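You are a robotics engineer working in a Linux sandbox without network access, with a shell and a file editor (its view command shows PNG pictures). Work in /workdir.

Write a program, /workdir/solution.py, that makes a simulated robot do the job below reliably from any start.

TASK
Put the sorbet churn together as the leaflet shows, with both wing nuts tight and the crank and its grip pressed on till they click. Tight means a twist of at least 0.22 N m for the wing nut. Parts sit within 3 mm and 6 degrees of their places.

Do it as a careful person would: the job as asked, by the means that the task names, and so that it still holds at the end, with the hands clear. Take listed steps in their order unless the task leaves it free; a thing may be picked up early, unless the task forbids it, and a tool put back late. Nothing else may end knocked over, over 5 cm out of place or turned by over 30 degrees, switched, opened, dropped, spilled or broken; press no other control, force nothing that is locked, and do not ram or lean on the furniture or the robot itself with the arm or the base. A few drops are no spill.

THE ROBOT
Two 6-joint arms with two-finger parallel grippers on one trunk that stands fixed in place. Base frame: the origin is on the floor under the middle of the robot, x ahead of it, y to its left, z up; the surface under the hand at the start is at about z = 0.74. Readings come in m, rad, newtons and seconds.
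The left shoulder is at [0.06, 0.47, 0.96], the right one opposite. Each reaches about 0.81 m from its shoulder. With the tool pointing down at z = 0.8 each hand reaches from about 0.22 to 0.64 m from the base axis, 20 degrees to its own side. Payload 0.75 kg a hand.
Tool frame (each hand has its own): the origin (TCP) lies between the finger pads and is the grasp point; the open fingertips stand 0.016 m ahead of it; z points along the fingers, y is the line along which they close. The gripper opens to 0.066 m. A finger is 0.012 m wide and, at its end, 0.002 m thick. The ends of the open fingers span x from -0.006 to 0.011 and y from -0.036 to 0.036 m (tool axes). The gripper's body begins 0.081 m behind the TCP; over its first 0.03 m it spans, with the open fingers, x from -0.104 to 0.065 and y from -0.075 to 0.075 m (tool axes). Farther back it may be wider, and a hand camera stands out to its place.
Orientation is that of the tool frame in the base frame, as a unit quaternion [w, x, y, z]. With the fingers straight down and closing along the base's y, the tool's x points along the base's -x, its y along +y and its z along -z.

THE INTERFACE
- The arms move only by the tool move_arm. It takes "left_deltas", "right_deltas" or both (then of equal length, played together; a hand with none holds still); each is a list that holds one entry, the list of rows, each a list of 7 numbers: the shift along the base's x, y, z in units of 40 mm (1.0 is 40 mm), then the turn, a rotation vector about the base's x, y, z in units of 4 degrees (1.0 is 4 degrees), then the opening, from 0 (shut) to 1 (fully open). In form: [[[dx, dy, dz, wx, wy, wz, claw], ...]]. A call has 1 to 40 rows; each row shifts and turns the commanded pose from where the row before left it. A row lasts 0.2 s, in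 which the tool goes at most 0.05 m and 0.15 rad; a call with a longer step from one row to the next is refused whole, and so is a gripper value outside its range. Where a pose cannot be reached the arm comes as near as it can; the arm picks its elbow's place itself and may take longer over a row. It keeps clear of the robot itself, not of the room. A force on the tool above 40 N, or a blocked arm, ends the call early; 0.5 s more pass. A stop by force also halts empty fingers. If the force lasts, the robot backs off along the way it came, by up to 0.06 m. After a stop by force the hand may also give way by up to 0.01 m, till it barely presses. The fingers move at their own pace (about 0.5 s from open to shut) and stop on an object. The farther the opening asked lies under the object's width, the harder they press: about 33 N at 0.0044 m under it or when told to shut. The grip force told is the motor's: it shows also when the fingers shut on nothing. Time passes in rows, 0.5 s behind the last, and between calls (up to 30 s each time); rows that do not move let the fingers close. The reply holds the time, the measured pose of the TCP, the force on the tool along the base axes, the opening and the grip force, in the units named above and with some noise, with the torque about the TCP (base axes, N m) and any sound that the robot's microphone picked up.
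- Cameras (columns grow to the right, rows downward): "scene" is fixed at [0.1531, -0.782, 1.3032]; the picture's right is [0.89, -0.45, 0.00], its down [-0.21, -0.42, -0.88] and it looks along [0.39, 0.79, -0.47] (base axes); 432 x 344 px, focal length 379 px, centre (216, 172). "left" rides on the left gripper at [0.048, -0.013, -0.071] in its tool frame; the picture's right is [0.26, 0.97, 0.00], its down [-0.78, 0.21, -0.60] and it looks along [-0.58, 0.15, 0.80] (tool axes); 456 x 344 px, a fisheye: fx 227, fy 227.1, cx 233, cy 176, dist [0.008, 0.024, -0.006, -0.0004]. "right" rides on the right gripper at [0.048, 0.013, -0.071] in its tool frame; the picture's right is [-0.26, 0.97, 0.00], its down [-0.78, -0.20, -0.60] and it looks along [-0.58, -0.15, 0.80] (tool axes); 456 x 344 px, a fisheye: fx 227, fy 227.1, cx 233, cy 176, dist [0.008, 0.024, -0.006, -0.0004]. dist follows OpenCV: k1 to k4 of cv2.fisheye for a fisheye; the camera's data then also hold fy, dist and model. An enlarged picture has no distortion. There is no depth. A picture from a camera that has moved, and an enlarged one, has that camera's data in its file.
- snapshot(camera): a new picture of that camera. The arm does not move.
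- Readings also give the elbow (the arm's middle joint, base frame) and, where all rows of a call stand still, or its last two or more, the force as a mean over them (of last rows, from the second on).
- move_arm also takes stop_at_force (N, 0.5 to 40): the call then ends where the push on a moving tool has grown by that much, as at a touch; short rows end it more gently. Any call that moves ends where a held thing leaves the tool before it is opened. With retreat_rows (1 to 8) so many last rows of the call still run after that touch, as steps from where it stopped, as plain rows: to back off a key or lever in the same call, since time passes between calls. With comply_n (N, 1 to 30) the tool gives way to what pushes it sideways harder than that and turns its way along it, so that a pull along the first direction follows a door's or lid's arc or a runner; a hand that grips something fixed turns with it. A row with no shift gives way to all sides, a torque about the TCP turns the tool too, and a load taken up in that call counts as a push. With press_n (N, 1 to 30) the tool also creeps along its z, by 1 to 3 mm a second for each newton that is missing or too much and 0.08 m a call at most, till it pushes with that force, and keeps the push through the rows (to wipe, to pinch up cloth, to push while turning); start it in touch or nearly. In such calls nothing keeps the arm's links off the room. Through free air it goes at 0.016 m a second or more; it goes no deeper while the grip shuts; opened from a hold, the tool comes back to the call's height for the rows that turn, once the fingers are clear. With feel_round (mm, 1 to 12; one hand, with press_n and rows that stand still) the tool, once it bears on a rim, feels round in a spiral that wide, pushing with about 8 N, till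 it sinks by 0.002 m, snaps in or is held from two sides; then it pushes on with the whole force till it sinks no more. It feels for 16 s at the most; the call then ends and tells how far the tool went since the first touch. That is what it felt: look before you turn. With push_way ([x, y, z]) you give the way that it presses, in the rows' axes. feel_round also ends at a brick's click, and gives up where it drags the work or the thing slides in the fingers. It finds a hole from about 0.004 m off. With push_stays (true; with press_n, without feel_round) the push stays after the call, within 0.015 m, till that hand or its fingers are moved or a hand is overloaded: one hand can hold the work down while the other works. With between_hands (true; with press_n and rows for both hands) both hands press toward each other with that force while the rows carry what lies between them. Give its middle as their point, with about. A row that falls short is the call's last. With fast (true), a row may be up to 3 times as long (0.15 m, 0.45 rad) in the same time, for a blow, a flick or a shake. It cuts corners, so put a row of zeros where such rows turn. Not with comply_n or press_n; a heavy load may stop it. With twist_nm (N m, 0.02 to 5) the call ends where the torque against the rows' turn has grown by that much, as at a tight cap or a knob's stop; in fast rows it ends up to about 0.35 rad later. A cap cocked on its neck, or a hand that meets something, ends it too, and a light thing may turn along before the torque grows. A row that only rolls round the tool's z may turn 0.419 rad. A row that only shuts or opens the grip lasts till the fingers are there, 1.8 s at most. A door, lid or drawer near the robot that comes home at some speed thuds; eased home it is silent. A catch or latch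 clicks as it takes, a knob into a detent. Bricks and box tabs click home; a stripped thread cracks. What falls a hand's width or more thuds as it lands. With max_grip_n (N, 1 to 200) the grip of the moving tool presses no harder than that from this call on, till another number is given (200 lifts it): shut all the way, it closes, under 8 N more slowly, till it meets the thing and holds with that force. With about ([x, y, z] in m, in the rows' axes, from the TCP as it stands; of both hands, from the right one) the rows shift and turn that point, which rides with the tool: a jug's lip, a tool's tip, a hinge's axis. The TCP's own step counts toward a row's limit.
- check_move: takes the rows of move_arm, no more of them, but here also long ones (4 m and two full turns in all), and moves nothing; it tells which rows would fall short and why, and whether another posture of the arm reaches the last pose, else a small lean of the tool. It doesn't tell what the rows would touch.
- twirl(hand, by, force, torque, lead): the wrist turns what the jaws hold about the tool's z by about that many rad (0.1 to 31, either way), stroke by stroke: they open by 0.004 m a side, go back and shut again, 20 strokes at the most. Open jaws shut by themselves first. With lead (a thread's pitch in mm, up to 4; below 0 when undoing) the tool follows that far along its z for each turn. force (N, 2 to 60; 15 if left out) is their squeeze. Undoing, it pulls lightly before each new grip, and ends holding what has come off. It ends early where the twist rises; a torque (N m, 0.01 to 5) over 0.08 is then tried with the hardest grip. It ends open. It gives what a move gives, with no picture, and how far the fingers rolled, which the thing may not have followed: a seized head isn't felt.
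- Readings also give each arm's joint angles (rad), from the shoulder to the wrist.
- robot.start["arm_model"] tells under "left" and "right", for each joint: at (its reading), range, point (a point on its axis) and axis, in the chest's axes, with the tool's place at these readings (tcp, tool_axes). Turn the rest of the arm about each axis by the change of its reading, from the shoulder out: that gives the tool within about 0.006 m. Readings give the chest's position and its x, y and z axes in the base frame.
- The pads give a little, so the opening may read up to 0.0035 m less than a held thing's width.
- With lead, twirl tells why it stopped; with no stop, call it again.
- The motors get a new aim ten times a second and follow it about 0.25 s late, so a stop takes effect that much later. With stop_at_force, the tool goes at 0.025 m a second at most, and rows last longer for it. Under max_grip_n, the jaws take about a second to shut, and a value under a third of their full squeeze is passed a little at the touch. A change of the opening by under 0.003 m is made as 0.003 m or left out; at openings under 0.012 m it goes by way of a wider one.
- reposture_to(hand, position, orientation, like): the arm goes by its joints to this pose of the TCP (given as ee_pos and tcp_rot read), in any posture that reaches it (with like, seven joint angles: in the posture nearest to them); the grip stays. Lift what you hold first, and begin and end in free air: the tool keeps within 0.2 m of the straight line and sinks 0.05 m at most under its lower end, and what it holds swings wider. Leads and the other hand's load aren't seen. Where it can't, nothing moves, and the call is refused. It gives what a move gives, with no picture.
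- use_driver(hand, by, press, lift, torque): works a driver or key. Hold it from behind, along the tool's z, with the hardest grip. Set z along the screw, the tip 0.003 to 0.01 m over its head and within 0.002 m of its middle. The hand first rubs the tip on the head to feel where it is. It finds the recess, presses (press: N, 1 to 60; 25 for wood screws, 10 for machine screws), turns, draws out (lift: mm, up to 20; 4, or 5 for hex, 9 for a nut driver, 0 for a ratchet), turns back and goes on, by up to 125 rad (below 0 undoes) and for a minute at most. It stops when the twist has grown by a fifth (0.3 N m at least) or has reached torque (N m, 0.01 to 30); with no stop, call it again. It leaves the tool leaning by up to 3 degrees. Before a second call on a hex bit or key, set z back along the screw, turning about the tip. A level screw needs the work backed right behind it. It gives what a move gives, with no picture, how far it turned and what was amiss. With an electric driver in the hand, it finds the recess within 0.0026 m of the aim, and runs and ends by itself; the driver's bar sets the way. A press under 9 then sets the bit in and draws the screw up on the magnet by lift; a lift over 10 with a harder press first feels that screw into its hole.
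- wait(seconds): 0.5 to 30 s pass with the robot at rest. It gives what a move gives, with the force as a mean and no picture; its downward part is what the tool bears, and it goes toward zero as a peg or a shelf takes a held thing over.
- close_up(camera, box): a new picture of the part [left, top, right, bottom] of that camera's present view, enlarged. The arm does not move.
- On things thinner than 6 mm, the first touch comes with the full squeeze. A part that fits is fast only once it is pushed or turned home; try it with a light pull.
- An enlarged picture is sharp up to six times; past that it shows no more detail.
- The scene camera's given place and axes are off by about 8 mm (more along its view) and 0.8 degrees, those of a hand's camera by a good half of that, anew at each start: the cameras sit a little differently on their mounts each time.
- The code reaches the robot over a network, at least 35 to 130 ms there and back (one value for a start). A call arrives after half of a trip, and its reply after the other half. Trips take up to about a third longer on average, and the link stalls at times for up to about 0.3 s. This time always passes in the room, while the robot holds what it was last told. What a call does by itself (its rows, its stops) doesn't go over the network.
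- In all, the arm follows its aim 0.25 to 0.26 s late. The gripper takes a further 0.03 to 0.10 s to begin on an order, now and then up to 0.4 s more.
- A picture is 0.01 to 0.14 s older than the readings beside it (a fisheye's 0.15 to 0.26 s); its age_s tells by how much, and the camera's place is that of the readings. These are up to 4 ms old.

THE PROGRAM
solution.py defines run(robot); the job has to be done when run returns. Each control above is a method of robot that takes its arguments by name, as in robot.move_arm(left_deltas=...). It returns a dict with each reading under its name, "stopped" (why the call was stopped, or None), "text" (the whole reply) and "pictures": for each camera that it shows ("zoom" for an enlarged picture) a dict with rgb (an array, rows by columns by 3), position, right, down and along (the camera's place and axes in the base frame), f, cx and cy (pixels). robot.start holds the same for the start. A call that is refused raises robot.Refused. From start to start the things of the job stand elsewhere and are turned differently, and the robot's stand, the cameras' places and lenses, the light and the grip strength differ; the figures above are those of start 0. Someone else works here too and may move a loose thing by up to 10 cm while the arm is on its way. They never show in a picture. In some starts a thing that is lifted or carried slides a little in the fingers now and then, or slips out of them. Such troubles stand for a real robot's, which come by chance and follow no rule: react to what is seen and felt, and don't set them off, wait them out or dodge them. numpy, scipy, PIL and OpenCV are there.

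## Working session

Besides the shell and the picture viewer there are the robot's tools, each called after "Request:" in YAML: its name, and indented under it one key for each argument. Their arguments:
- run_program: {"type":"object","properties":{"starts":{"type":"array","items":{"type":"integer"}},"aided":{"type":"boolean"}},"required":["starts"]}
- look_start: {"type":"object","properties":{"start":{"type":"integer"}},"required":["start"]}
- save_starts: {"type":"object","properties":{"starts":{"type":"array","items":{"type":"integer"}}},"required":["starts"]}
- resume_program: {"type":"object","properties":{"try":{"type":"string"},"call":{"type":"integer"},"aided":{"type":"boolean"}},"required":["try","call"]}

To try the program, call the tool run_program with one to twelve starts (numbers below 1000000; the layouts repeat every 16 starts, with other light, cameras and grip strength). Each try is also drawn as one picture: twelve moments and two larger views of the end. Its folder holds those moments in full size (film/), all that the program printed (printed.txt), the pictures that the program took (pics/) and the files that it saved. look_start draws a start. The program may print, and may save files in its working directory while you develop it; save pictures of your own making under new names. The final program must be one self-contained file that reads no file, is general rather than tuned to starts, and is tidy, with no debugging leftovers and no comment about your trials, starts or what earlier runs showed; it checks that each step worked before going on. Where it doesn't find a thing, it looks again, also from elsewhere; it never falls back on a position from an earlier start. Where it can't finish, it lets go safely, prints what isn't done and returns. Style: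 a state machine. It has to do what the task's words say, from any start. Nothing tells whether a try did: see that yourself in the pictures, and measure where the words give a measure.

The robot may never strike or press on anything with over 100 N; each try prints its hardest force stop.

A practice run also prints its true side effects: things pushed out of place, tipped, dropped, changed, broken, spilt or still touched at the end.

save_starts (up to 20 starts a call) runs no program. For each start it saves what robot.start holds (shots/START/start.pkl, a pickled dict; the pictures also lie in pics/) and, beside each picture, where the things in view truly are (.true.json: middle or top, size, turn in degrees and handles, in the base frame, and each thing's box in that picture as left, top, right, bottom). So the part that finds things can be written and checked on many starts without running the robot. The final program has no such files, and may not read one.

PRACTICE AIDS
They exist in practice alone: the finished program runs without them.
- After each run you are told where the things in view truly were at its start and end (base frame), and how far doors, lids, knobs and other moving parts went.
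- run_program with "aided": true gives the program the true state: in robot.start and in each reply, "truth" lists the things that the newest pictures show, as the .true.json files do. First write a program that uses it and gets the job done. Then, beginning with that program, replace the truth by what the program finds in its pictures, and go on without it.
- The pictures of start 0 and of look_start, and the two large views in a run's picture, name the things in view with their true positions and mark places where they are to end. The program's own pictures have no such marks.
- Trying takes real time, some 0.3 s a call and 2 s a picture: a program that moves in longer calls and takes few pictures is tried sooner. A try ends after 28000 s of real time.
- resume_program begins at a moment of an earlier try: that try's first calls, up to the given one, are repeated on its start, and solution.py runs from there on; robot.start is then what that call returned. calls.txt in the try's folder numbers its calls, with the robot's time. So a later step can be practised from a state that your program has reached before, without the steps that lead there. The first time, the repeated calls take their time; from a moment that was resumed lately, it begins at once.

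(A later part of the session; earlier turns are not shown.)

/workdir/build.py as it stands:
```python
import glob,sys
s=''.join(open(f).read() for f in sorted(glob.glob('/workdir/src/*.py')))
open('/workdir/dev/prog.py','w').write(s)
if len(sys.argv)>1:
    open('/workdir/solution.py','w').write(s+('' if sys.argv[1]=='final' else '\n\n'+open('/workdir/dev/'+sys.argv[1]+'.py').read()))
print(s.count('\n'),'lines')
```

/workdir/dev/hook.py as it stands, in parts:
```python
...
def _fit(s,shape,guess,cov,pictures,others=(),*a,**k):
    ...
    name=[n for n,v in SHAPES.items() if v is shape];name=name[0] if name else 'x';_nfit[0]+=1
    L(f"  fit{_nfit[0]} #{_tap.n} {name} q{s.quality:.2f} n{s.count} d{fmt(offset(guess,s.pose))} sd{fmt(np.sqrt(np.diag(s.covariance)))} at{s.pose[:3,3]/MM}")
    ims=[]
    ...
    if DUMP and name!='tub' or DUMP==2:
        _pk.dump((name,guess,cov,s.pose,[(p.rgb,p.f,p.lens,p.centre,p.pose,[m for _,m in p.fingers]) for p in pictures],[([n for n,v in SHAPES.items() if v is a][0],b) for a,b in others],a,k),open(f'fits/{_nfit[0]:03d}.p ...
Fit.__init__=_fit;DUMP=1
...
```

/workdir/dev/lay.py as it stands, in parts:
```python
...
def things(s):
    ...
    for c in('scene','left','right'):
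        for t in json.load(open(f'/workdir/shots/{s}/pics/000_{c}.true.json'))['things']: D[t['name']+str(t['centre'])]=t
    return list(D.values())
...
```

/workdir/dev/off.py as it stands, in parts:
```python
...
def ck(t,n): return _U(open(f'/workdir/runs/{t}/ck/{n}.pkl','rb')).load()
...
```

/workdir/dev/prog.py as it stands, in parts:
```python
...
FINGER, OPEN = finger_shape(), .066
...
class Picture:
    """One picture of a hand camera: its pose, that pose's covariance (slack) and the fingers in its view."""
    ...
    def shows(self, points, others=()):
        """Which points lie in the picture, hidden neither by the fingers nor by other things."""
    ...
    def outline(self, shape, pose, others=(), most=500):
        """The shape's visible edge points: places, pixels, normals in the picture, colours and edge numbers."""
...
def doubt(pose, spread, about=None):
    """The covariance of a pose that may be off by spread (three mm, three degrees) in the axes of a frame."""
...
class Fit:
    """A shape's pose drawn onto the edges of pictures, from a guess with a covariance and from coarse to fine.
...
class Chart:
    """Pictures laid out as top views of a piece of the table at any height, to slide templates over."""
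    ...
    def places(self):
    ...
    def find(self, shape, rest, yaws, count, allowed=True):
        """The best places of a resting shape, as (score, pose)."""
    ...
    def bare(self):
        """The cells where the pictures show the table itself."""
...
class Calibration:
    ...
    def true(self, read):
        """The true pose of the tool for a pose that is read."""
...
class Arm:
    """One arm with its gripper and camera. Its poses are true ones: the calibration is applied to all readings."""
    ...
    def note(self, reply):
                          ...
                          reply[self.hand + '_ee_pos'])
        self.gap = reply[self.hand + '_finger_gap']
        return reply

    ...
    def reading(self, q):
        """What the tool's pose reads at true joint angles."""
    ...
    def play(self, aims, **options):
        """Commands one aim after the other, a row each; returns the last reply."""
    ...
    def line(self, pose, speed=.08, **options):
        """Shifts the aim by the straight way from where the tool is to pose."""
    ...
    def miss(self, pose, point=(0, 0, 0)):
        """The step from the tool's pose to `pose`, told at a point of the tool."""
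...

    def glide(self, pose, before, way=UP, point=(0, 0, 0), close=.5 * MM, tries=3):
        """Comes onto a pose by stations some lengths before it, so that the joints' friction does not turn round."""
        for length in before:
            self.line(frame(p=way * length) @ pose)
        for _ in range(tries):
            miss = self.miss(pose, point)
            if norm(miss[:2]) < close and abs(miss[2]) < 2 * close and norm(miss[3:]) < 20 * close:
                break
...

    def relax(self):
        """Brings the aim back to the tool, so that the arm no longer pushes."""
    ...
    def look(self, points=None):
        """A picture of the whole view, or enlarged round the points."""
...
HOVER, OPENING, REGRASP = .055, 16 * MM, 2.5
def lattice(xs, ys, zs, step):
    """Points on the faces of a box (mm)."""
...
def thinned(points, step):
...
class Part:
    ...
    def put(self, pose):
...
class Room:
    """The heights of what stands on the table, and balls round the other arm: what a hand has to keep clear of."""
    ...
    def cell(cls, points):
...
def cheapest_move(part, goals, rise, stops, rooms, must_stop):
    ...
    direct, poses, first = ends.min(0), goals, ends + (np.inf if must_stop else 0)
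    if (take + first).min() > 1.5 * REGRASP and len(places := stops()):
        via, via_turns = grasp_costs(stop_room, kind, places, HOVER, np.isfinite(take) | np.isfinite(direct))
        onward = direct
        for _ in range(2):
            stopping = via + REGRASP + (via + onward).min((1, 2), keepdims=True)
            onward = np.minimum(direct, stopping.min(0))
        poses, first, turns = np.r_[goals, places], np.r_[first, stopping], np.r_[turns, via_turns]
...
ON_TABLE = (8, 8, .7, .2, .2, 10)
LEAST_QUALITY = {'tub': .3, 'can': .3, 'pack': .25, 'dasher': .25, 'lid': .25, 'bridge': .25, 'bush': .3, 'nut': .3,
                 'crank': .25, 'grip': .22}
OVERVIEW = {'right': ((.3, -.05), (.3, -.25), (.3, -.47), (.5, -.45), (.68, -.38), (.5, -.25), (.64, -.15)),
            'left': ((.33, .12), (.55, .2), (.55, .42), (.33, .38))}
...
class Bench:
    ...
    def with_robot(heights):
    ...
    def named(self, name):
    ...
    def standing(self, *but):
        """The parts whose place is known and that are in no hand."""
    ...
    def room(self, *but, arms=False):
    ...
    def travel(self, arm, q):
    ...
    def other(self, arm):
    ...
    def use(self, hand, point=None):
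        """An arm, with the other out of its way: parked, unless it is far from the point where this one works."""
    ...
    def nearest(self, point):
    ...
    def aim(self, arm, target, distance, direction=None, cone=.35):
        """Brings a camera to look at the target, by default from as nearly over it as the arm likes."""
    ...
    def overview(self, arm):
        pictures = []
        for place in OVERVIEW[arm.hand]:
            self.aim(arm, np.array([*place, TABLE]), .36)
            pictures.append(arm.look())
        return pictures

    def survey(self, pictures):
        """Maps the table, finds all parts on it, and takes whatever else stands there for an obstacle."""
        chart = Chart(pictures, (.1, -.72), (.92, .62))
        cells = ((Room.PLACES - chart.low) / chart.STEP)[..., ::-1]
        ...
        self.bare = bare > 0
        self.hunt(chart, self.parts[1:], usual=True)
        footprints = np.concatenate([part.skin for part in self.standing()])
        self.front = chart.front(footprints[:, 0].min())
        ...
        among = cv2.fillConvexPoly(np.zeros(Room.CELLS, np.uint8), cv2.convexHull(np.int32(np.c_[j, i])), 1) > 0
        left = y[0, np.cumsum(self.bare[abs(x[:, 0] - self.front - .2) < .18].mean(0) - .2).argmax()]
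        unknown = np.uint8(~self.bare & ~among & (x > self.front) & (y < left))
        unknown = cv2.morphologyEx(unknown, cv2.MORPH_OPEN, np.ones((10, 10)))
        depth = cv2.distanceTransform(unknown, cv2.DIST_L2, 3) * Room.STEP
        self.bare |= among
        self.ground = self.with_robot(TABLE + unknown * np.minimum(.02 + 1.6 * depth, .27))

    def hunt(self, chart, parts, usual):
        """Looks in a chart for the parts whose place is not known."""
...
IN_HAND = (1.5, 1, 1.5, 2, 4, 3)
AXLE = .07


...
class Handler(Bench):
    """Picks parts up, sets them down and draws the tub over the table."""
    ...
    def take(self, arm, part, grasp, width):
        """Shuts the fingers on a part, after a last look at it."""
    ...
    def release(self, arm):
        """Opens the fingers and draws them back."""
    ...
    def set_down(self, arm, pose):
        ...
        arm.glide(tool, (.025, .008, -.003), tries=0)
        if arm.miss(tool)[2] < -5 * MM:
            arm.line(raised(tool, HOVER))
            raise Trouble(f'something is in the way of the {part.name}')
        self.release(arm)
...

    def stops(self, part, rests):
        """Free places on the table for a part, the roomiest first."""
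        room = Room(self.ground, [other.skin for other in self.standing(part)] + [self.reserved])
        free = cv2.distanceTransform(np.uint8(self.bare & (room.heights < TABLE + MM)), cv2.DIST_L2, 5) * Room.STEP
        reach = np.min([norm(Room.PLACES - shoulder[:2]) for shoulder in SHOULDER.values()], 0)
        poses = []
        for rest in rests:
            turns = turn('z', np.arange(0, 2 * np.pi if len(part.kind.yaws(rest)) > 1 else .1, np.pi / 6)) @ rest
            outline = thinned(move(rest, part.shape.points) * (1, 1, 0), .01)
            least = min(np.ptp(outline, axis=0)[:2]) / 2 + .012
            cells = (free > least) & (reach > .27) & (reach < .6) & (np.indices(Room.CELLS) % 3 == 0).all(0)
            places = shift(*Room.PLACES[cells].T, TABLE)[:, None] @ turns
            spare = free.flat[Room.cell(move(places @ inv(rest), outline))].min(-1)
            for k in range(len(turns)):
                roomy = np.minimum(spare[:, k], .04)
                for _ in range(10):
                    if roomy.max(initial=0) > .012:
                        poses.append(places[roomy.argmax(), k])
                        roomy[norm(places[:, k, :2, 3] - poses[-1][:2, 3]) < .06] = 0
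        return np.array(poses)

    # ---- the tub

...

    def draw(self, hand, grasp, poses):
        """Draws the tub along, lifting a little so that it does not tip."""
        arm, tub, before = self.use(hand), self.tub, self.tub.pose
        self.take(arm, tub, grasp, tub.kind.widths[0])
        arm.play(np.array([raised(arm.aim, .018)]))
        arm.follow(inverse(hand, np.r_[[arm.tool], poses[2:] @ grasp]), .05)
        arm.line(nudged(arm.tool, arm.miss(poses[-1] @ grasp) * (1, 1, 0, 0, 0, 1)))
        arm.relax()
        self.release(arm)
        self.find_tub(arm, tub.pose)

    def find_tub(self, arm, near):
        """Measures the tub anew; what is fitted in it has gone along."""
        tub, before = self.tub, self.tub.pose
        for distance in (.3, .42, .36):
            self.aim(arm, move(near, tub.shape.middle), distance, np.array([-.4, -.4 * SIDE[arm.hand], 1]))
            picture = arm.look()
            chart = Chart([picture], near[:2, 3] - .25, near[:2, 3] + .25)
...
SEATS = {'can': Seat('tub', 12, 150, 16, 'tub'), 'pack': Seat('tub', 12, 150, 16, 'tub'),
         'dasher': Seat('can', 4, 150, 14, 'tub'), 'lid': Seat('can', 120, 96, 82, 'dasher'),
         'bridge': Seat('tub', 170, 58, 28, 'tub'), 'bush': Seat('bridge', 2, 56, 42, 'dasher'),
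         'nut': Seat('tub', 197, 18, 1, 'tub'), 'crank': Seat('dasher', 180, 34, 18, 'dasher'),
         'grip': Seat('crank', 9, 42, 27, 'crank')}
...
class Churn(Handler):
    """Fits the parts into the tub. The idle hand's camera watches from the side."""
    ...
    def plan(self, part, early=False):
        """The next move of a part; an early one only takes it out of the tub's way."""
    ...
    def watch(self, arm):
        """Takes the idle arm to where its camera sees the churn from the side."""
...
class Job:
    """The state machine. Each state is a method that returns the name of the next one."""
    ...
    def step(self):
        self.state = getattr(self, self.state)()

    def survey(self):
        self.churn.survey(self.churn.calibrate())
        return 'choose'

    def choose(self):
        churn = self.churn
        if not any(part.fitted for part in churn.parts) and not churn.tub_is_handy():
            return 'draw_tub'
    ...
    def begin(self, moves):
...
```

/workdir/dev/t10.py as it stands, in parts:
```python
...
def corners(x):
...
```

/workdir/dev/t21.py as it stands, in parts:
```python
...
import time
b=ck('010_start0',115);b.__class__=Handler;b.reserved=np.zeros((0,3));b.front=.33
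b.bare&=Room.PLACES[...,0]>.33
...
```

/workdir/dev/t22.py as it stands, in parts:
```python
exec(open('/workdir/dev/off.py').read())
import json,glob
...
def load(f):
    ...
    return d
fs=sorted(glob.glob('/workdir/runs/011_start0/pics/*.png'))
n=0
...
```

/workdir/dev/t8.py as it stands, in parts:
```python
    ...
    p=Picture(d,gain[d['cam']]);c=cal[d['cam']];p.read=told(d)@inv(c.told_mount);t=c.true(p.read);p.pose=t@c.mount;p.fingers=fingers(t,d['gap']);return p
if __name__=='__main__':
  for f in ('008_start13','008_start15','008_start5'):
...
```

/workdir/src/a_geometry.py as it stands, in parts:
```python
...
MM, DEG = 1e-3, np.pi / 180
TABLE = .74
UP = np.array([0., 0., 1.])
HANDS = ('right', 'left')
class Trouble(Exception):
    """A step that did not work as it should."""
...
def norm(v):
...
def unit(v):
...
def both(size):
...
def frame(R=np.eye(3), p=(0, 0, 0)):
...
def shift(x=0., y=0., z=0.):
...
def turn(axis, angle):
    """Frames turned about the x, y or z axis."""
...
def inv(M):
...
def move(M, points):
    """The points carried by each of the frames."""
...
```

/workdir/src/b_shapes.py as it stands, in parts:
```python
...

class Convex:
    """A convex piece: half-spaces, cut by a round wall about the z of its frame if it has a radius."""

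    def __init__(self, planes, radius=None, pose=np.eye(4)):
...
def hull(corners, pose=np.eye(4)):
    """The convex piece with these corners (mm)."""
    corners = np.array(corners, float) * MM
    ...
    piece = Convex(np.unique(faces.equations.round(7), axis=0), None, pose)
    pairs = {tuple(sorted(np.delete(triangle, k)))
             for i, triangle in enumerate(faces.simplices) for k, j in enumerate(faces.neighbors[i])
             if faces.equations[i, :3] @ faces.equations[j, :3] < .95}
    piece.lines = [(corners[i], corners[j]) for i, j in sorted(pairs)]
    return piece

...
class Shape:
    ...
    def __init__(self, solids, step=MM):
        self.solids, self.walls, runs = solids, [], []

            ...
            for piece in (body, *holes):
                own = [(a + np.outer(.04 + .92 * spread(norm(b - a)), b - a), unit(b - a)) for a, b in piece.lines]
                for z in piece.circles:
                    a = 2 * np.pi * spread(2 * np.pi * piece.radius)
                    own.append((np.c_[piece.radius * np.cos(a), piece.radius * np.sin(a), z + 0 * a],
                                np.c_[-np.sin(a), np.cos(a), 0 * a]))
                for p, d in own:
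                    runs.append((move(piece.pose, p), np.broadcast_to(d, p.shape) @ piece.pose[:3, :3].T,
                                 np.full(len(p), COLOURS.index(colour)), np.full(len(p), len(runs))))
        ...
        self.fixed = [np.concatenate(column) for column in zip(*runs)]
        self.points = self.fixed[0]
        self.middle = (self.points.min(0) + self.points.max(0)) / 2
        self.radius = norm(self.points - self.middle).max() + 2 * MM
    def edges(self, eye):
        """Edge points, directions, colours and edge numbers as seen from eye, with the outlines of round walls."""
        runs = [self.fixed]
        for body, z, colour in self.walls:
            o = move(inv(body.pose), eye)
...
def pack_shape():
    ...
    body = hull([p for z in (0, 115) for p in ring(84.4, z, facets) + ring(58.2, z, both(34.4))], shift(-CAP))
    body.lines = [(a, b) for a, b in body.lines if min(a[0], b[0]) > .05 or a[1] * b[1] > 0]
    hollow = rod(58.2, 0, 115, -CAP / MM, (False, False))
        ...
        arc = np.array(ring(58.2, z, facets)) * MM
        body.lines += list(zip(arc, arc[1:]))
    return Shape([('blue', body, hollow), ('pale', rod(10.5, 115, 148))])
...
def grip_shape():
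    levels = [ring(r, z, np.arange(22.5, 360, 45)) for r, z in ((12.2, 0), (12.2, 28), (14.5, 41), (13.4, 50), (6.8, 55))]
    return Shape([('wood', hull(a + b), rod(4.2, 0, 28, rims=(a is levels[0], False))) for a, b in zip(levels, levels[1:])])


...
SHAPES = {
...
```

```bash
cd /workdir && python3 - <<'EOF'
def sub(f,a,b,n=1):
    s=open(f).read(); assert a in s,(f,a); open(f,'w').write(s.replace(a,b,n))
f='src/b_shapes.py'
sub(f,'''    """The convex piece with these corners (mm)."""''','''    """The convex piece with these corners (mm). A blunt edge carries its faces' normals: it shows only in outline."""''')
sub(f,'''    pairs = {tuple(sorted(np.delete(triangle, k)))
             for i, triangle in enumerate(faces.simplices) for k, j in enumerate(faces.neighbors[i])
             if faces.equations[i, :3] @ faces.equations[j, :3] < .95}
    piece.lines = [(corners[i], corners[j]) for i, j in sorted(pairs)]
''','''    for i, triangle in enumerate(faces.simplices):
        for k, j in enumerate(faces.neighbors[i]):
            normals = faces.equations[[i, j], :3]
            if i < j and normals[0] @ normals[1] < .999:
                piece.lines.append((*corners[np.delete(triangle, k)], normals * (normals[0] @ normals[1] > .64)))
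''')
sub(f,'''                own = [(a + np.outer(.04 + .92 * spread(norm(b - a)), b - a), unit(b - a)) for a, b in piece.lines]
''','''                own = [(a + np.outer(.04 + .92 * spread(norm(b - a)), b - a), unit(b - a), normals)
                       for a, b, normals in piece.lines]
''')
sub(f,'''                                np.c_[-np.sin(a), np.cos(a), 0 * a]))
                for p, d in own:
''','''                                np.c_[-np.sin(a), np.cos(a), 0 * a], SHARP))
                for p, d, normals in own:
                    faces += [normals @ piece.pose[:3, :3].T] * len(p)
''')
sub(f,"self.solids, self.walls, runs = solids, [], []","self.solids, self.walls, runs, faces = solids, [], [], []")
sub(f,"        self.points = self.fixed[0]\n","        self.points, self.faces = self.fixed[0], np.array(faces)\n")
sub(f,'''        runs = [self.fixed]
''','''        shown = (self.faces * (eye - self.points)[:, None]).sum(-1).prod(-1) <= 0
        runs = [[column[shown] for column in self.fixed]]
''')
sub(f,'''

class Convex:''','''SHARP = np.zeros((2, 3))


class Convex:''')
sub(f,'''    body.lines = [(a, b) for a, b in body.lines if''','''    body.lines = [(a, b, normals) for a, b, normals in body.lines if''')
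sub(f,"list(zip(arc, arc[1:]))","[(a, b, SHARP) for a, b in zip(arc, arc[1:])]")
sub(f,'''    return Shape([('wood', hull(a + b), rod(4.2, 0, 28, rims=(a is levels[0], False))) for a, b in zip(levels, levels[1:])])
''','''    stem, head = hull(sum(levels[:2], [])), hull(sum(levels[1:], []))
    for piece in (stem, head):
        piece.lines = [line for line in piece.lines if not np.allclose((line[0][2], line[1][2]), 28 * MM)]
    return Shape([('wood', stem, rod(4.2, 0, 28, rims=(True, False))), ('wood', head)])
''')
EOF
python3 build.py; cat >> dev/off.py <<'EOF'
def dump(t,n):
    name,guess,cov,pose,ps,others,a,k=pickle.load(open(f'/workdir/runs/{t}/fits/{n:03d}.pkl','rb'))
    pics=[]
    for rgb,f,lens,centre,P,fing,*rest in ps:
        p=Picture(dict(rgb=rgb,f=f,dist=lens,cx=centre[0]+.5,cy=centre[1]+.5),1);p.pose=P
        p.fingers=[(BODY if i==4 else FINGER,m) for i,m in enumerate(fing)]
        if rest: p.slack=rest[0]
        pics.append(p)
    return name,guess,cov,pose,pics,[(SHAPES[n],m) for n,m in others]
def draw(pic,items,scale=1,others=()):
    im=cv2.resize(pic.rgb,None,fx=scale,fy=scale,interpolation=cv2.INTER_CUBIC)
    for i,(s,M) in enumerate(items):
        for u in (pic.outline(s,M,[a for j,a in enumerate(items) if j!=i]+list(others),3000)[1]+.5)*scale-.5: cv2.circle(im,(int(u[0]*16),int(u[1]*16)),10,(255,0,255),-1,cv2.LINE_AA,4)
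    return im
def sheet(ims,cols=3,f='/workdir/v/a.png'):
    h,w=max(i.shape[0] for i in ims),max(i.shape[1] for i in ims)
    ims=[cv2.copyMakeBorder(i,0,h-i.shape[0],0,w-i.shape[1],0) for i in ims];ims+=[ims[0]*0]*(-len(ims)%cols)
    cv2.imwrite(f,np.vstack([np.hstack(ims[i:i+cols]) for i in range(0,len(ims),cols)])[...,::-1])
EOF
sed -i 's/\[m for _,m in p.fingers\]) for p in pictures\]/[m for _,m in p.fingers],p.slack) for p in pictures]/; s/at{s.pose\[:3,3\]\/MM}")/at{s.pose[:3,3]\/MM} y{heading(s.pose[:,0])\/DEG:.1f}")/' dev/hook.py
cat > dev/t23.py <<'EOF'
exec(open('/workdir/dev/off.py').read())
ims=[]
for t,n in (('011_start0',47),('010_start0',45),('011_start0',41)):
    name,guess,cov,pose,pics,others=dump(t,n);K=KINDS[name];m=move(guess,K.shape.middle)
    ch=Chart(pics,m[:2]-.09,m[:2]+.09)
    found=sorted((c for r in K.usual for c in ch.find(K.shape,r,K.yaws(r),1)),key=lambda c:-c[0])
    fits=[]
    for sc,g in found:
        m=move(g,K.shape.middle)*(1,1,0)
        for g in (g,frame(p=m)@turn('z',np.pi)@frame(p=-m)@g):
            f=Fit(K.shape,g,doubt(g,ON_TABLE),pics,others);fits.append(f);print(name,round(sc,2),round(f.quality,2),f.count,move(f.pose,K.shape.middle)/MM)
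    ims.append(draw(pics[0],[(K.shape,max(fits,key=lambda f:f.quality).pose)])[100:380,80:400])
sheet([cv2.resize(i,None,fx=1.3,fy=1.3) for i in ims])
EOF
python3 dev/t23.py
```

```text
1637 lines
grip 0.88 0.46 126 [ 471.  -304.1  754.2]
grip 0.88 0.28 122 [ 470.7 -305.4  753.1]
grip 0.85 0.49 130 [ 470.7 -305.6  753.7]
grip 0.85 0.28 128 [ 469.5 -307.   752.8]
crank 0.85 0.41 331 [ 583.7 -261.3  752.7]
crank 0.85 0.05 315 [ 588.7 -262.9  753. ]
crank 0.57 0.18 334 [ 603.6 -275.2  753.1]
crank 0.57 0.06 315 [ 602.7 -263.4  753. ]
crank 0.54 0.2 344 [ 598.8 -270.   758.2]
crank 0.54 0.13 350 [ 598.2 -272.1  757.9]
```

View /workdir/v/a.png

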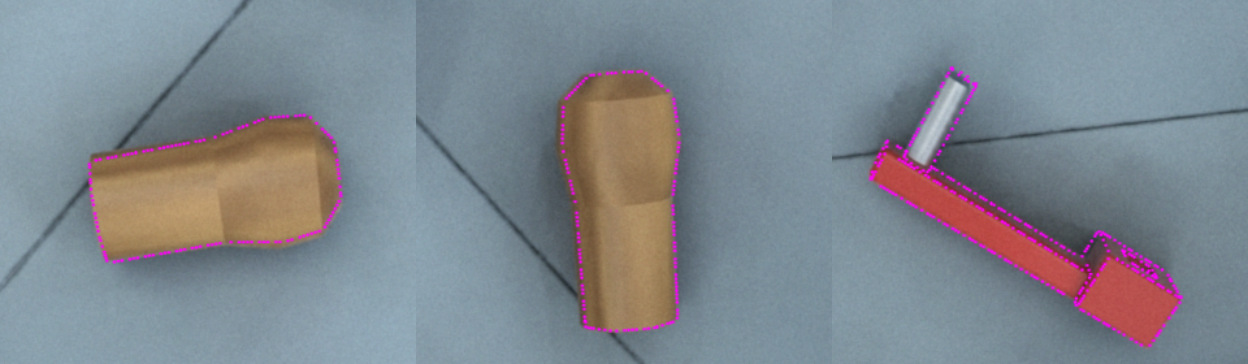

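```bash
cd /workdir && cat > dev/ed.py <<'EOF'
def sub(f,a,b,n=1):
    f=f if '/' in f else [x for x in __import__('glob').glob('/workdir/src/*.py') if x.split('/')[-1][0]==f][0]
    s=open(f).read(); assert a in s,(f,a); open(f,'w').write(s.replace(a,b,n))
def between(f,a,b,new):
    f=[x for x in __import__('glob').glob('/workdir/src/*.py') if x.split('/')[-1][0]==f][0]
    s=open(f).read(); i=s.index(a); j=s.index(b,i+1) if b else len(s); open(f,'w').write(s[:i]+new+s[j:])
EOF
python3 - <<'EOF'
exec(open('dev/ed.py').read())
between('f','LEAST_QUALITY =','OVERVIEW =','''LEAST_QUALITY = {'tub': .3, 'can': .36, 'pack': .28, 'dasher': .32, 'lid': .38, 'bridge': .38, 'bush': .36, 'nut': .38,
                 'crank': .3, 'grip': .32}
WHOLE_TABLE = (.1, -.72), (.92, .62)
''')
sub('f','Chart(pictures, (.1, -.72), (.92, .62))','Chart(pictures, *WHOLE_TABLE)')
sub('f','''        self.hunt(chart, self.parts[1:], usual=True)
''','''        self.hunt(chart, usual=True)
        self.search()
''')
between('f','    def hunt(',None,'''    def missing(self):
        return [part for part in self.parts if part.pose is None]

    def search(self, near=None):
        """Looks for the missing parts: round a place first, then over the whole table, each time from elsewhere."""
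        for whole in (False, False, True, True)[2 * (near is None):]:
            if not self.missing():
                return
            if whole:
                pictures = [picture for hand in HANDS for picture in self.overview(self.use(hand))]
            else:
                arm, pictures = self.nearest(near), []
                for _ in range(3):
                    self.aim(arm, near + (*self.rng.uniform(-.08, .08, 2), 0), .34)
                    pictures.append(arm.look())
            chart = Chart(pictures, *(WHOLE_TABLE if whole else (near[:2] - .26, near[:2] + .26)))
            for usual in (True, False):
                self.hunt(chart, usual)
        if self.missing():
            raise Trouble(f'the {self.missing()[0].name} is not to be found')

    def hunt(self, chart, usual):
        """Looks in a chart for the missing parts, resting in their usual ways or in others."""
        cells = Room.cell(chart.places())
        from_table = cv2.distanceTransform(np.uint8(~self.bare), cv2.DIST_L2, 3).flat[cells] * Room.STEP
        for kind in dict.fromkeys(part.kind for part in self.missing()):
            wanted = [part for part in self.missing() if part.kind is kind]
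            rests = kind.usual if usual else kind.rests[len(kind.usual):]
            taken = Room(np.zeros(Room.CELLS, np.float32), [part.skin for part in self.standing()]).grown[0][cells] > TABLE
            allowed = ~taken & (from_table < kind.shape.radius) & (chart.places()[..., 0] > self.front)
            found = sorted((candidate for rest in rests
                            for candidate in chart.find(kind.shape, rest, kind.yaws(rest), len(wanted) + 3, allowed)),
                           key=lambda candidate: -candidate[0])
            tried = []
            for place in (move(pose, kind.shape.middle) for _, pose in found):
                if wanted and len(tried) < len(wanted) + 4 and all(norm(place - other) > .025 for other in tried):
                    tried.append(place)
                    fit = self.confirm(kind, place, chart.pictures)
                    known = [part.middle for part in self.standing() if part.kind is kind]
                    if fit and all(norm(move(fit.pose, kind.shape.middle) - other) > .018 for other in known):
                        wanted.pop().put(fit.pose)

    def confirm(self, kind, place, pictures):
        """The fit of a part near a place, if it is there: a small part is looked at from close by."""
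        size = kind.shape.radius
        if size < .058:
            arm = self.nearest(place)
            self.aim(arm, place, .27)
            pictures = [arm.look(place + lattice(*[both(size / MM)] * 2, both(10), 30))]
        else:
            pictures = sorted((p for p in pictures if p.shows(place[None])[0]), key=lambda p: slant(p.eye - place))[:4]
        chart, fits = Chart(pictures, place[:2] - size - .04, place[:2] + size + .04), []
        near = norm(chart.places() - place[:2]) < .03
        for rest in kind.rests:
            for _, pose in chart.find(kind.shape, rest, kind.yaws(rest), 1, near):
                spot = frame(p=(pose @ inv(rest))[:3, 3])
                for guess in (pose, spot @ turn('z', np.pi) @ inv(spot) @ pose)[:1 + (abs(rest[2, 2]) < .9)]:
                    fits.append(Fit(kind.shape, guess, doubt(guess, ON_TABLE), pictures, self.others()))
        best = max(fits, key=lambda fit: fit.quality, default=None)
        return best if best and best.quality > LEAST_QUALITY[kind.name] else None
''')
sub('f','''        pictures = []
        for place in OVERVIEW[arm.hand]:
            self.aim(arm, np.array([*place, TABLE]), .36)
            pictures.append(arm.look())
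        return pictures
''','''        pictures = []
        for place in OVERVIEW[arm.hand]:
            self.aim(arm, np.array([*place, TABLE]), .36)
            pictures.append(arm.look())
        return pictures
''')
sub('d','''        for length in before:
            self.line(frame(p=way * length) @ pose)
''','''        for length in before:
            self.line(frame(p=way * length) @ pose)
            if length > 0 and -self.miss(pose, point)[:3] @ way > length + 8 * MM:
                raise Trouble(f'something is in the way of the {self.hand} hand')
''')
between('g','    def draw(','    def find_tub','''    def draw(self, hand, grasp, poses):
        """Draws the tub along, lifting a little so that it does not tip. The aim leads by as much as the arm trails."""
        arm, tub = self.use(hand), self.tub
        self.take(arm, tub, grasp, tub.kind.widths[0])
        path = arm.reading(inverse(hand, poses @ grasp))
        ways = unit(np.gradient(path[:, :3, 3], axis=0))
        lead, lift = .015, np.r_[UP * .018, 0, 0, 0]
        arm.play(np.array([nudged(arm.aim, lift)]))
        for stretch in np.array_split(np.arange(1, len(path)), min(6, len(path) - 1)):
            aims = [nudged(path[k], lift + np.r_[lead * ways[k], 0, 0, 0]) for k in stretch]
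            arm.play(np.array([nudged(arm.aim, share * offset(arm.aim, aims[0])) for share in (.3, .6)] + aims))
            lead = np.clip(offset(arm.read, arm.aim)[:3] @ ways[stretch[-1]], .01, .055)
        arm.relax()
        self.release(arm)
        self.find_tub(arm, tub.pose)

''')
sub('g','''        if arm.miss(tool)[2] < -5 * MM:
            arm.line(raised(tool, HOVER))
            raise''','''        if arm.miss(tool)[2] < -6 * MM:
            raise''')
sub('i','''        self.state = getattr(self, self.state)()
''','''        try:
            self.state = getattr(self, self.state)()
        except Lost as lost:
            print(lost)
            near = lost.part.middle
            lost.part.put(None)
            self.churn.search(near)
            self.state = 'choose'
''')
EOF
cat > dev/cfg.py <<'EOF'
def stop(job): return job.state=='choose' and any(p.fitted for p in job.churn.named('pack'))
EOF
cat > dev/lg.sh <<'EOF'
# lg.sh run from-pattern [a]  : log without calls (a: with calls)
f=$(ls -d /workdir/runs/$1* | head -1)/log.txt
if [ -z "$3" ]; then sed -n "/$2/,\$p" $f | grep -v '^#\|== choose\|== draw_tub'; else sed -n "/$2/,/$3/p" $f; fi | sed 's/  */ /g; s/\[ /[/g; s/ \]/]/g; s/ cpu[0-9]*//; s/ move / /; s/-0\. /0 /g; s/\. / /g; s/\.\]/]/g' | cut -c1-170
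EOF
python3 build.py e2
```

```text
1680 lines
```

Request:
run_program:
  starts: [0,2]
  aided: true

```text
start 0: the program crashed; ended at 250 s after 179 calls; force stops 0; side effects: none; picture: runs/012_start0/film.png
truly, at the start (base frame, m): churn tub middle [0.607, 0.059, 0.839], turned -90.0 degrees; churn can middle [0.417, -0.118, 0.804], turned -3.0 degrees; cold pack middle [0.686, -0.181, 0.814], turned 107.0 degrees; cold pack middle [0.411, 0.018, 0.814], turned -108.0 degrees; cold pack middle [0.439, -0.211, 0.814], turned 5.0 degrees; cold pack middle [0.42, 0.164, 0.814], turned -138.0 degrees; dasher middle [0.588, 0.401, 0.747], turned -90.0 degrees; can lid middle [0.563, -0.135, 0.755], turned -84.0 degrees; churn bridge middle [0.532, 0.281, 0.749], turned -178.0 degrees; brass bush middle [0.583, -0.392, 0.751], turned -132.0 degrees; wing nut middle [0.672, -0.357, 0.751], turned -75.0 degrees; wing nut middle [0.379, -0.322, 0.751], turned 75.0 degrees; crank middle [0.584, -0.261, 0.751], turned -126.0 degrees; crank grip middle [0.472, -0.304, 0.754], turned -129.0 degrees
truly, at the end (base frame, m): churn tub middle [0.607, 0.059, 0.839], turned -90.0 degrees; churn can middle [0.477, -0.408, 0.804], turned -32.0 degrees; cold pack middle [0.686, -0.181, 0.814], turned 107.0 degrees; cold pack middle [0.634, -0.313, 0.814], turned -120.0 degrees; cold pack middle [0.38, -0.457, 0.814], turned 92.0 degrees; cold pack middle [0.42, 0.164, 0.814], turned -138.0 degrees; dasher middle [0.588, 0.401, 0.747], turned -90.0 degrees; can lid middle [0.563, -0.135, 0.755], turned -84.0 degrees; churn bridge middle [0.532, 0.281, 0.749], turned -178.0 degrees; brass bush middle [0.583, -0.392, 0.751], turned -132.0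 degrees; wing nut middle [0.672, -0.357, 0.751], turned -75.0 degrees; wing nut middle [0.379, -0.322, 0.751], turned 75.0 degrees; crank middle [0.584, -0.261, 0.751], turned -126.0 degrees; crank grip middle [0.472, -0.304, 0.754], turned -129.0 degrees; sorbet churn leaflet middle [0.859, -0.222, 0.873], turned -97.0 degrees; folded blue t-shirt middle [0.531, -0.555, 0.771], turned -89.0 degrees
Traceback (most recent call last):
  File "solution.py", line 1693, in run
    job.step()
    ~~~~~~~~^^
  File "solution.py", line 1618, in step
    self.state = getattr(self, self.state)()
                 ~~~~~~~~~~~~~~~~~~~~~~~~~^^
  File "solution.py", line 1651, in draw_tub
    return self.begin([self.churn.plan(part, early=True) for part in parts])
           ~~~~~~~~~~^^^^^^^^^^^^^^^^^^^^^^^^^^^^^^^^^^^^^^^^^^^^^^^^^^^^^^^
  File "solution.py", line 1644, in begin
    raise Trouble(f'no hand can move the {self.move.part.name}')
<run_path>.Trouble: no hand can move the lid

start 2: the program crashed; ended at 245 s after 165 calls; force stops 0; side effects: none; picture: runs/012_start2/film.png
truly, at the start (base frame, m): churn tub middle [0.518, 0.066, 0.839], turned -89.0 degrees; churn can middle [0.293, -0.095, 0.804], turned -162.0 degrees; cold pack middle [0.462, -0.13, 0.814], turned 93.0 degrees; cold pack middle [0.297, 0.035, 0.814], turned -94.0 degrees; cold pack middle [0.299, -0.192, 0.814], turned -5.0 degrees; cold pack middle [0.325, 0.171, 0.814], turned 135.0 degrees; dasher middle [0.511, 0.398, 0.747], turned -78.0 degrees; can lid middle [0.563, -0.179, 0.755], turned -173.0 degrees; churn bridge middle [0.482, 0.287, 0.749], turned -177.0 degrees; brass bush middle [0.361, -0.305, 0.751], turned -2.0 degrees; wing nut middle [0.487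, -0.384, 0.751], turned -166.0 degrees; wing nut middle [0.551, -0.277, 0.751], turned 4.0 degrees; crank middle [0.477, -0.333, 0.751], turned 179.0 degrees; crank grip middle [0.618, -0.351, 0.754], turned -83.0 degrees
truly, at the end (base frame, m): churn tub middle [0.518, 0.066, 0.839], turned -89.0 degrees; churn can middle [0.33, -0.399, 0.804], turned 167.0 degrees; cold pack middle [0.462, -0.13, 0.814], turned 93.0 degrees; cold pack middle [0.297, 0.035, 0.814], turned -94.0 degrees; cold pack middle [0.596, -0.494, 0.814], turned -89.0 degrees; cold pack middle [0.325, 0.171, 0.814], turned 135.0 degrees; dasher middle [0.511, 0.398, 0.747], turned -78.0 degrees; can lid middle [0.563, -0.179, 0.755], turned -173.0 degrees; churn bridge middle [0.482, 0.287, 0.749], turned -177.0 degrees; brass bush middle [0.361, -0.305, 0.751], turned -2.0 degrees; wing nut middle [0.487, -0.384, 0.751], turned -166.0 degrees; wing nut middle [0.551, -0.277, 0.751], turned 4.0 degrees; crank middle [0.477, -0.333, 0.751], turned 179.0 degrees; crank grip middle [0.618, -0.351, 0.754], turned -83.0 degrees; sorbet churn leaflet middle [0.786, -0.185, 0.873], turned -96.0 degrees; folded blue t-shirt middle [0.431, -0.555, 0.771], turned -89.0 degrees
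Traceback (most recent call last):
  File "solution.py", line 1693, in run
    job.step()
    ~~~~~~~~^^
  File "solution.py", line 1618, in step
    self.state = getattr(self, self.state)()
                 ~~~~~~~~~~~~~~~~~~~~~~~~~^^
  File "solution.py", line 1657, in pick
    self.churn.pick(self.churn.use(move.hand, move.part.middle), move.part, move.grasp, move.width)
    ~~~~~~~~~~~~~~~^^^^^^^^^^^^^^^^^^^^^^^^^^^^^^^^^^^^^^^^^^^^^^^^^^^^^^^^^^^^^^^^^^^^^^^^^^^^^^^^
  File "solution.py", line 1325, in pick
    self.take(arm, part, grasp, width)
    ~~~~~~~~~^^^^^^^^^^^^^^^^^^^^^^^^^
  File "solution.py", line 1315, in take
    arm.glide(tool, (.03, .012, .004), -tool[:3, 2], close=.8 * MM)
    ~~~~~~~~~^^^^^^^^^^^^^^^^^^^^^^^^^^^^^^^^^^^^^^^^^^^^^^^^^^^^^^
  File "solution.py", line 806, in glide
    raise Trouble(f'something is in the way of the {self.hand} hand')
<run_path>.Trouble: something is in the way of the right hand
```

```bash
cd /workdir && grep '== pick' runs/012_start[02]/log.txt | cut -c1-150; tail -7 runs/012_start2/log.txt | cut -c1-150; cat > dev/t24.py <<'EOF'
exec(open('/workdir/dev/off.py').read())
def showmap(b):
    r=b.room();im=np.dstack([np.clip((r.heights-TABLE)*1200+60,0,255)]*3).astype(np.uint8);im[r.heights<TABLE+.001]=0;im[b.bare&(r.heights<TABLE+.001)]=(0,90,0)
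    m=np.zeros(Room.CELLS,bool);m.flat[Room.cell(b.reserved)]=1;im[m&(r.heights<TABLE+.001)]=(120,60,0)
    return cv2.resize(im[90:270,60:400][::-1,::-1],None,fx=2,fy=2,interpolation=0)
ims=[]
for t in sys.argv[1:]:
    n=sorted(int(f[:-4]) for f in os.listdir(f'/workdir/runs/{t}/ck'))[-1]
    ims.append(showmap(ck(t,n).churn))
sheet(ims,2)
EOF
python3 dev/t24.py 012_start0 012_start2
```

```text
runs/012_start0/log.txt:== pick can right cost2.5 lean0/0 [ 417.4 -120.3]->[ 474. -410.] #114 cpu31
runs/012_start0/log.txt:== pick pack right cost4.2 lean0/0 [ 438.6 -219.4]->[ 382.8 -458. ] #135 cpu33
runs/012_start0/log.txt:== pick pack right cost4.9 lean20/20 [404.7  16.1]->[ 625.9 -311.6] #158 cpu35
runs/012_start2/log.txt:== pick can right cost2.5 lean0/0 [293.8 -95.6]->[ 330. -398.] #114 cpu34
runs/012_start2/log.txt:== pick pack right cost3.2 lean0/0 [ 298.7 -198.4]->[ 589.2 -494. ] #137 cpu36
runs/012_start2/log.txt:== pick pack right cost3.3 lean0/0 [ 469. -130.]->[ 298.1 -227.6] #159 cpu39
== draw_tub #159 cpu37
== pick pack right cost3.3 lean0/0 [ 469. -130.]->[ 298.1 -227.6] #159 cpu39
#160 t241 move r  n13 d[-121.9  365.3    5.9] p[ 467.2 -134.   926.6] F[12.0, 9.6, -1.4] gap37.2  
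  fit92 #162 pack q0.41 n291 d[-1.2 -0.5  0.6 -0.3 -0.  -0.1] sd[0.1 0.3 0.4 0.1 0.1 0.2] at[ 467.8 -130.5  740.7] y2.7
#163 t243 move r  n2 d[ -0.1   3.9 -16.5] p[ 466.6 -129.8  910.5] F[18.9, 14.4, 0.8] gap37.2  
#164 t244 move r  n2 d[  0.6  -0.3 -18.1] p[ 467.1 -129.8  899.5] F[9.4, 8.2, 1.9] gap37.2  
#165 t245 move r  n1 d[  0.2  -0.3 -15.1] p[ 467.4 -128.2  893.5] F[2.7, 1.2, 4.9] gap37.2  
```

View /workdir/v/a.png

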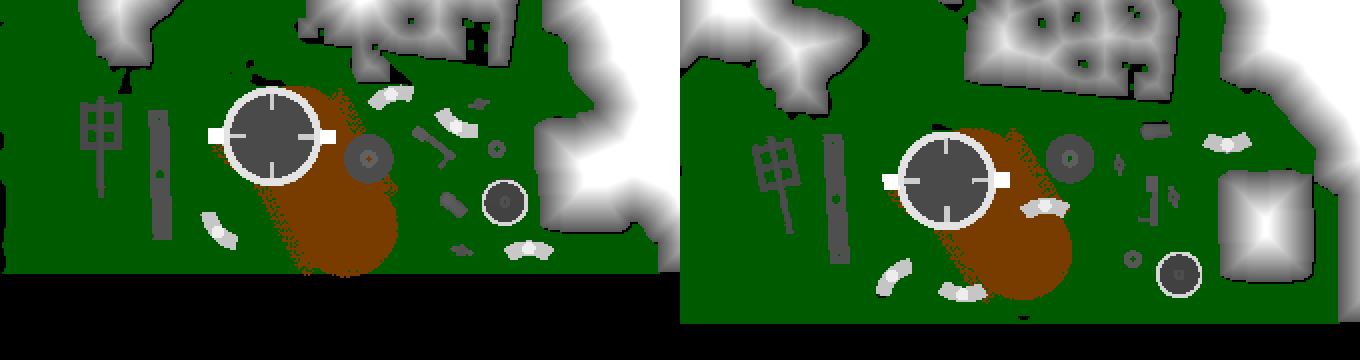

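```bash
cd /workdir && python3 - <<'EOF'
exec(open('dev/ed.py').read())
sub('d','''            if length > 0 and -self.miss(pose, point)[:3] @ way > length + 8 * MM:''',
'''            if length > 0 and self.force[2] > 13 and -self.miss(pose, point)[:3] @ way > length + 5 * MM:''')
sub('d',"close=.5 * MM, tries=3","close=.5 * MM, tries=4")
sub('d','''        self.gap = reply[self.hand + '_finger_gap']
''','''        self.gap, self.force = reply[self.hand + '_finger_gap'], np.array(reply[self.hand + '_wrist_force'])
''')
sub('f',"(.5, -.45), (.68, -.38), (.5, -.25)","(.5, -.45), (.68, -.52), (.68, -.33), (.5, -.25)")
sub('f','''        left = y[0, np.cumsum(self.bare[abs(x[:, 0] - self.front - .2) < .18].mean(0) - .2).argmax()]
        unknown = np.uint8(~self.bare & ~among & (x > self.front) & (y < left))
        unknown = cv2.morphologyEx(unknown, cv2.MORPH_OPEN, np.ones((10, 10)))
        depth = cv2.distanceTransform(unknown, cv2.DIST_L2, 3) * Room.STEP
        self.bare |= among
''','''        unknown = np.uint8(~self.bare & ~among & (x > self.front) & (y < footprints[:, 1].max() + .1))
        for operation, size in ((cv2.MORPH_OPEN, 3), (cv2.MORPH_CLOSE, 11), (cv2.MORPH_OPEN, 10)):
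            unknown = cv2.morphologyEx(unknown, operation, np.ones((size, size))) * ~among
        depth = cv2.distanceTransform(unknown, cv2.DIST_L2, 3) * Room.STEP
        self.bare = (self.bare | among) & (y < footprints[:, 1].max() + .02)
''')
between('g','    def stops(','    # ---- the tub','''    def stops(self, part, rests):
        """Free places on the table for a part, and a cost for each that favours leaving wide spaces whole."""
        room = Room(self.ground, [other.skin for other in self.standing(part)] + [self.reserved])
        free = cv2.distanceTransform(np.uint8(self.bare & (room.heights < TABLE + MM)), cv2.DIST_L2, 5) * Room.STEP
        reach = np.min([norm(Room.PLACES - shoulder[:2]) for shoulder in SHOULDER.values()], 0)
        poses = []
        for rest in rests:
            outline = thinned(move(rest, part.shape.points) * (1, 1, 0), .008)
            cells = (free > np.ptp(outline, axis=0)[:2].min() / 2 + SPARE) & (reach > .27) & (reach < .68)
            spots = shift(*Room.PLACES[::2, ::2][cells[::2, ::2]].T, TABLE)
            for yaw in np.arange(0, 2 * np.pi if len(part.kind.yaws(rest)) > 1 else .1, np.pi / 6):
                fitting = spots[free.flat[Room.cell(move(spots @ turn('z', yaw), outline))].min(-1) > SPARE]
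                while len(fitting):
                    spot = fitting[(free + .05 * reach).flat[Room.cell(fitting[:, :2, 3])].argmin()]
                    poses.append(spot @ turn('z', yaw) @ rest)
                    fitting = fitting[norm((fitting - spot)[:, :2, 3]) > .07]
        poses = np.array(poses).reshape(-1, 4, 4)
        return poses, 8 * np.minimum(free.flat[Room.cell(move(poses, part.shape.middle))], .1)

''')
sub('g',"AXLE = .07\n","AXLE, SPARE = .07, 14 * MM\n")
sub('e','''    if (take + first).min() > 1.5 * REGRASP and len(places := stops()):
        via, via_turns''','''    if (take + first).min() > 1.5 * REGRASP and np.isfinite(take).any():
        places, waste = stops()
        via, via_turns''')
sub('e','''stopping = via + REGRASP + (via + onward).min((1, 2), keepdims=True)
            onward = np.minimum(direct, stopping.min(0))''','''stopping = via + (REGRASP + waste + (via + onward).min((1, 2)))[:, None, None]
            onward = np.minimum(direct, stopping.min(0, initial=np.inf))''')
sub('i','''            return self.begin([self.churn.plan(part, early=True) for part in parts])
''','''            wide = [part for part in parts if part.name in ('can', 'lid')]
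            moves = [self.churn.plan(part, early=True) for part in wide]
            if all(move.cost == np.inf for move in moves):
                moves += [self.churn.plan(part, early=True) for part in parts if part not in wide]
            return self.begin(moves)
''')
EOF
python3 build.py
cat > dev/sim.py <<'EOF'
# planning-only simulation on the 16 layouts
exec(open('/workdir/dev/off.py').read())
import json,time,traceback
TN={'churn tub':'tub','churn can':'can','cold pack':'pack','dasher':'dasher','can lid':'lid','churn bridge':'bridge','brass bush':'bush','wing nut':'nut','crank':'crank','crank grip':'grip'}
def things(s):
    D={}
    for c in('scene','left','right'):
        for t in json.load(open(f'/workdir/shots/{s}/pics/000_{c}.true.json'))['things']: D[t['name']+str(t['centre'])]=t
    return list(D.values())
class Rb:
    def __init__(s,n): s.start=pickle.load(open(f'/workdir/shots/{n}/start.pkl','rb'))
def play(s,aims,**o): s.aim=aims[-1];s.read=aims[-1] if not s.load or s.load.part.name!='tub' else aims[-1]; s.gap=s.claw*OPEN if s.claw else s.want;s.force=np.zeros(3);return {'stopped':None,'text':''}
Arm.play=play
_take=Handler.take
def take(s,arm,part,grasp,width): arm.want=width;_take(s,arm,part,grasp,width)
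Handler.take=take
Handler.sight=lambda *a,**k:None
Handler.feel=lambda *a,**k:None
Churn.gauge_load=lambda *a,**k:None
def draw_(s,hand,grasp,poses):
    arm=s.use(hand);s.take(arm,s.tub,grasp,.011);arm.play(poses[-1:]@grasp);s.release(arm);s.tub.put(poses[-1]);s.aim(arm,s.tub.middle,.3,np.array([-.4,-.4*SIDE[hand],1]));LOG.append(f'draw{hand[0]}{len(poses)}')
Handler.draw=draw_
def build(n,rng):
    job=Job(Rb(n));b=job.churn
    for t in things(n):
        nm=TN.get(t['name'])
        if not nm: continue
        K=KINDS[nm];y=t['yaw']*DEG;rest=K.usual[0]
        if nm=='crank': rest=K.usual[rng.integers(1,3)] if t['tilt']>45 else K.usual[0]
        if nm=='pack': y-=np.pi/2
        if nm=='dasher': y+=-np.pi/2-heading(rest[:,2])
        if nm in('grip','crank'): y=rng.uniform(0,7)
        P=turn('z',y)@rest;m=move(P,K.shape.middle);P=shift(t['centre'][0]-m[0],t['centre'][1]-m[1],TABLE)@P
        [p for p in b.named(nm) if p.pose is None][0].put(P)
    fp=np.concatenate([p.skin for p in b.standing()]);b.front=fp[:,0].min()-.02;x,y=np.moveaxis(Room.PLACES,-1,0)
    far=max(fp[fp[:,1]<-.03,0].max()+.02,b.front+.42)
    un=np.uint8(((abs(x-b.front-.2)<.115)&(abs(y+.555)<.1))|((x>far)&(abs(y+.2)<.24))|(x>b.front+.56)|(y<-.72))
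    b.ground=b.with_robot(TABLE+un*np.minimum(.02+1.6*cv2.distanceTransform(un,cv2.DIST_L2,3)*Room.STEP,.27))
    b.bare=(un==0)&(x>b.front)&(y<fp[:,1].max()+.02)
    for p in b.missing(): p.fitted=True;p.put(shift(5,5,0))
    b.parts=[p for p in b.parts if not p.fitted]
    job.state='choose';return job
def let_go(s):
    arm=s.churn.arms[s.move.hand];s.churn.release(arm);s.move.part.put(s.move.pose if s.move.part.name!='nut' else raised(s.move.pose,-.015));s.move.part.fitted=True;return 'choose'
def ins(s):
    arm=s.churn.arms[s.move.hand];c=s.churn;c.watch(c.other(arm));c.travel(arm,inverse(arm.hand,raised(s.move.pose@inv(arm.load.pose),SEATS[s.move.part.name].rise*MM)));arm.line(s.move.pose@inv(arm.load.pose));return let_go(s)
Job.insert=ins
if __name__=='__main__':
  for n in ([int(a) for a in sys.argv[1:]] or range(16)):
    job=build(n%16,np.random.default_rng(n));LOG=[];t=time.process_time()
    try:
        for _ in range(150):
            if not job.state: break
            if job.state=='pick':
                m=job.move;LOG.append(f"{m.part.name[:2]}{m.hand[0].upper()}{slant(-(m.part.pose@m.grasp)[:3,2])/DEG:.0f}{'>' if m.is_goal else '_'}{slant(-(m.pose@m.grasp)[:3,2])/DEG:.0f}")
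            job.state=getattr(job,job.state)()
    except Exception as e:
        LOG.append('!!'+job.state+' '+repr(e))
        if not isinstance(e,Trouble): traceback.print_exc()
    print(n,f'{time.process_time()-t:.0f}s',' '.join(LOG),flush=True)
EOF
(python3 dev/sim.py 0 1 2 3 4 5 6 7 > v/s1.txt 2>&1 &  python3 dev/sim.py 8 9 10 11 12 13 14 15 > v/s2.txt 2>&1; wait); cat v/s1.txt v/s2.txt | cut -c1-330
```

```text
1683 lines
0 17s caR0_0 liR20_20 paR0_0 paR20_20 drawl40 caR0>0 paR20>20 paR30>30 paL0_0 paL40>40 !!choose Trouble('no hand can move the pack')
1 29s caR0_0 paR0_0 paR20_20 paR0_0 paR0_0 paR0_0 paR0_0 paR0_0 paR0_0 paR0_0 paR0_0 paR0_0 paR0_0 paR0_0 paR0_0 paR0_0 paR0_0 paR0_0 paR0_0 paR0_0 paR0_0 paR0_0 paR0_0 paR0_0 paR0_0 paR0_0 paR0_0 paR0_0 paR0_0 paR0_0 paR0_0 paR0_0 paR0_0 paR0_0 paR0_0 paR0_0 paR0_0
2 18s caR0_0 paR0_0 paR0_0 paR10_10 drawl40 caR0>0 paR20>20 paL20>20 paR0>0 !!choose Trouble('no hand can move the pack')
3 6s caR0_0 paR0_0 drawr40 caR0>0 paR10>10 paL30>30 paR20>20 !!choose Trouble('no hand can move the pack')
4 11s liR0_0 caR0_0 nuR0_0 paR20_20 drawr40 caR0>0 paR20>20 paL20>20 paR0>0 !!choose Trouble('no hand can move the pack')
5 8s caR15_15 paR10_10 drawl40 caR15>15 paR20>20 paR30>30 paL40>40 !!choose Trouble('no hand can move the pack')
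6 7s liR0_0 caR0_0 paR0_0 drawl40 caR0>0 paR20>20 paL20>20 paR0>0 !!choose Trouble('no hand can move the pack')
7 16s paR0_0 paR10_10 drawr40 caR0>0 paR20>20 paR0>0 paR10_10 paL30>30 !!choose Trouble('no hand can move the pack')
8 11s caR0_0 paR0_0 paR0_0 drawl40 caR0>0 paR20>20 paL20>20 paR0>0 !!choose Trouble('no hand can move the pack')
9 23s liR0_0 caR0_0 paR10_10 paL0_0 paR20_20 paR20_20 drawl37 caR0>0 paR30>30 paR10_10 paL20>20 !!choose Trouble('no hand can move the pack')
10 13s caR0_0 paR0_0 paR10_10 drawr14 drawr40 caR0>0 paR20>20 paR0>0 paR20_20 paL20>20 !!choose Trouble('no hand can move the pack')
11 16s paR0_0 paR0_0 drawr40 caR0>0 paR20>20 paR0>0 paR20_20 paL30>30 !!choose Trouble('no hand can move the pack')
12 22s caR0_0 liR5_5 paR0_0 nuR0_0 drawr40 caR0>0 paR20>20 paR0>0 paL0_0 paL20>20 !!choose Trouble('no hand can move the pack')
13 15s caR0_0 paR0_0 paL0_0 drawl37 caR0>0 paR20>20 paL30>30 paL10_10 paR30>30 !!choose Trouble('no hand can move the pack')
14 123s caR0_0 paR0_0 paR0_0 paR0_0 paR0_0 paR0_0 paR0_0 paR0_0 paR0_0 paR0_0 paR0_0 paR0_0 paR0_0 paR0_0 paR0_0 paR0_0 paR0_0 paR0_0 paR0_0 paR0_0 paR0_0 paR0_0 paR0_0 paR0_0 paR0_0 paR0_0 paR0_0 paR0_0 paR0_0 paR0_0 paR0_0 paR0_0 paR0_0 paR0_0 paR0_0 paR0_0 paR0_0
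15 11s caR0_0 drawr40 caR0>0 paR20>20 paR0>0 paL0_0 paL20>20 !!choose Trouble('no hand can move the pack')
```

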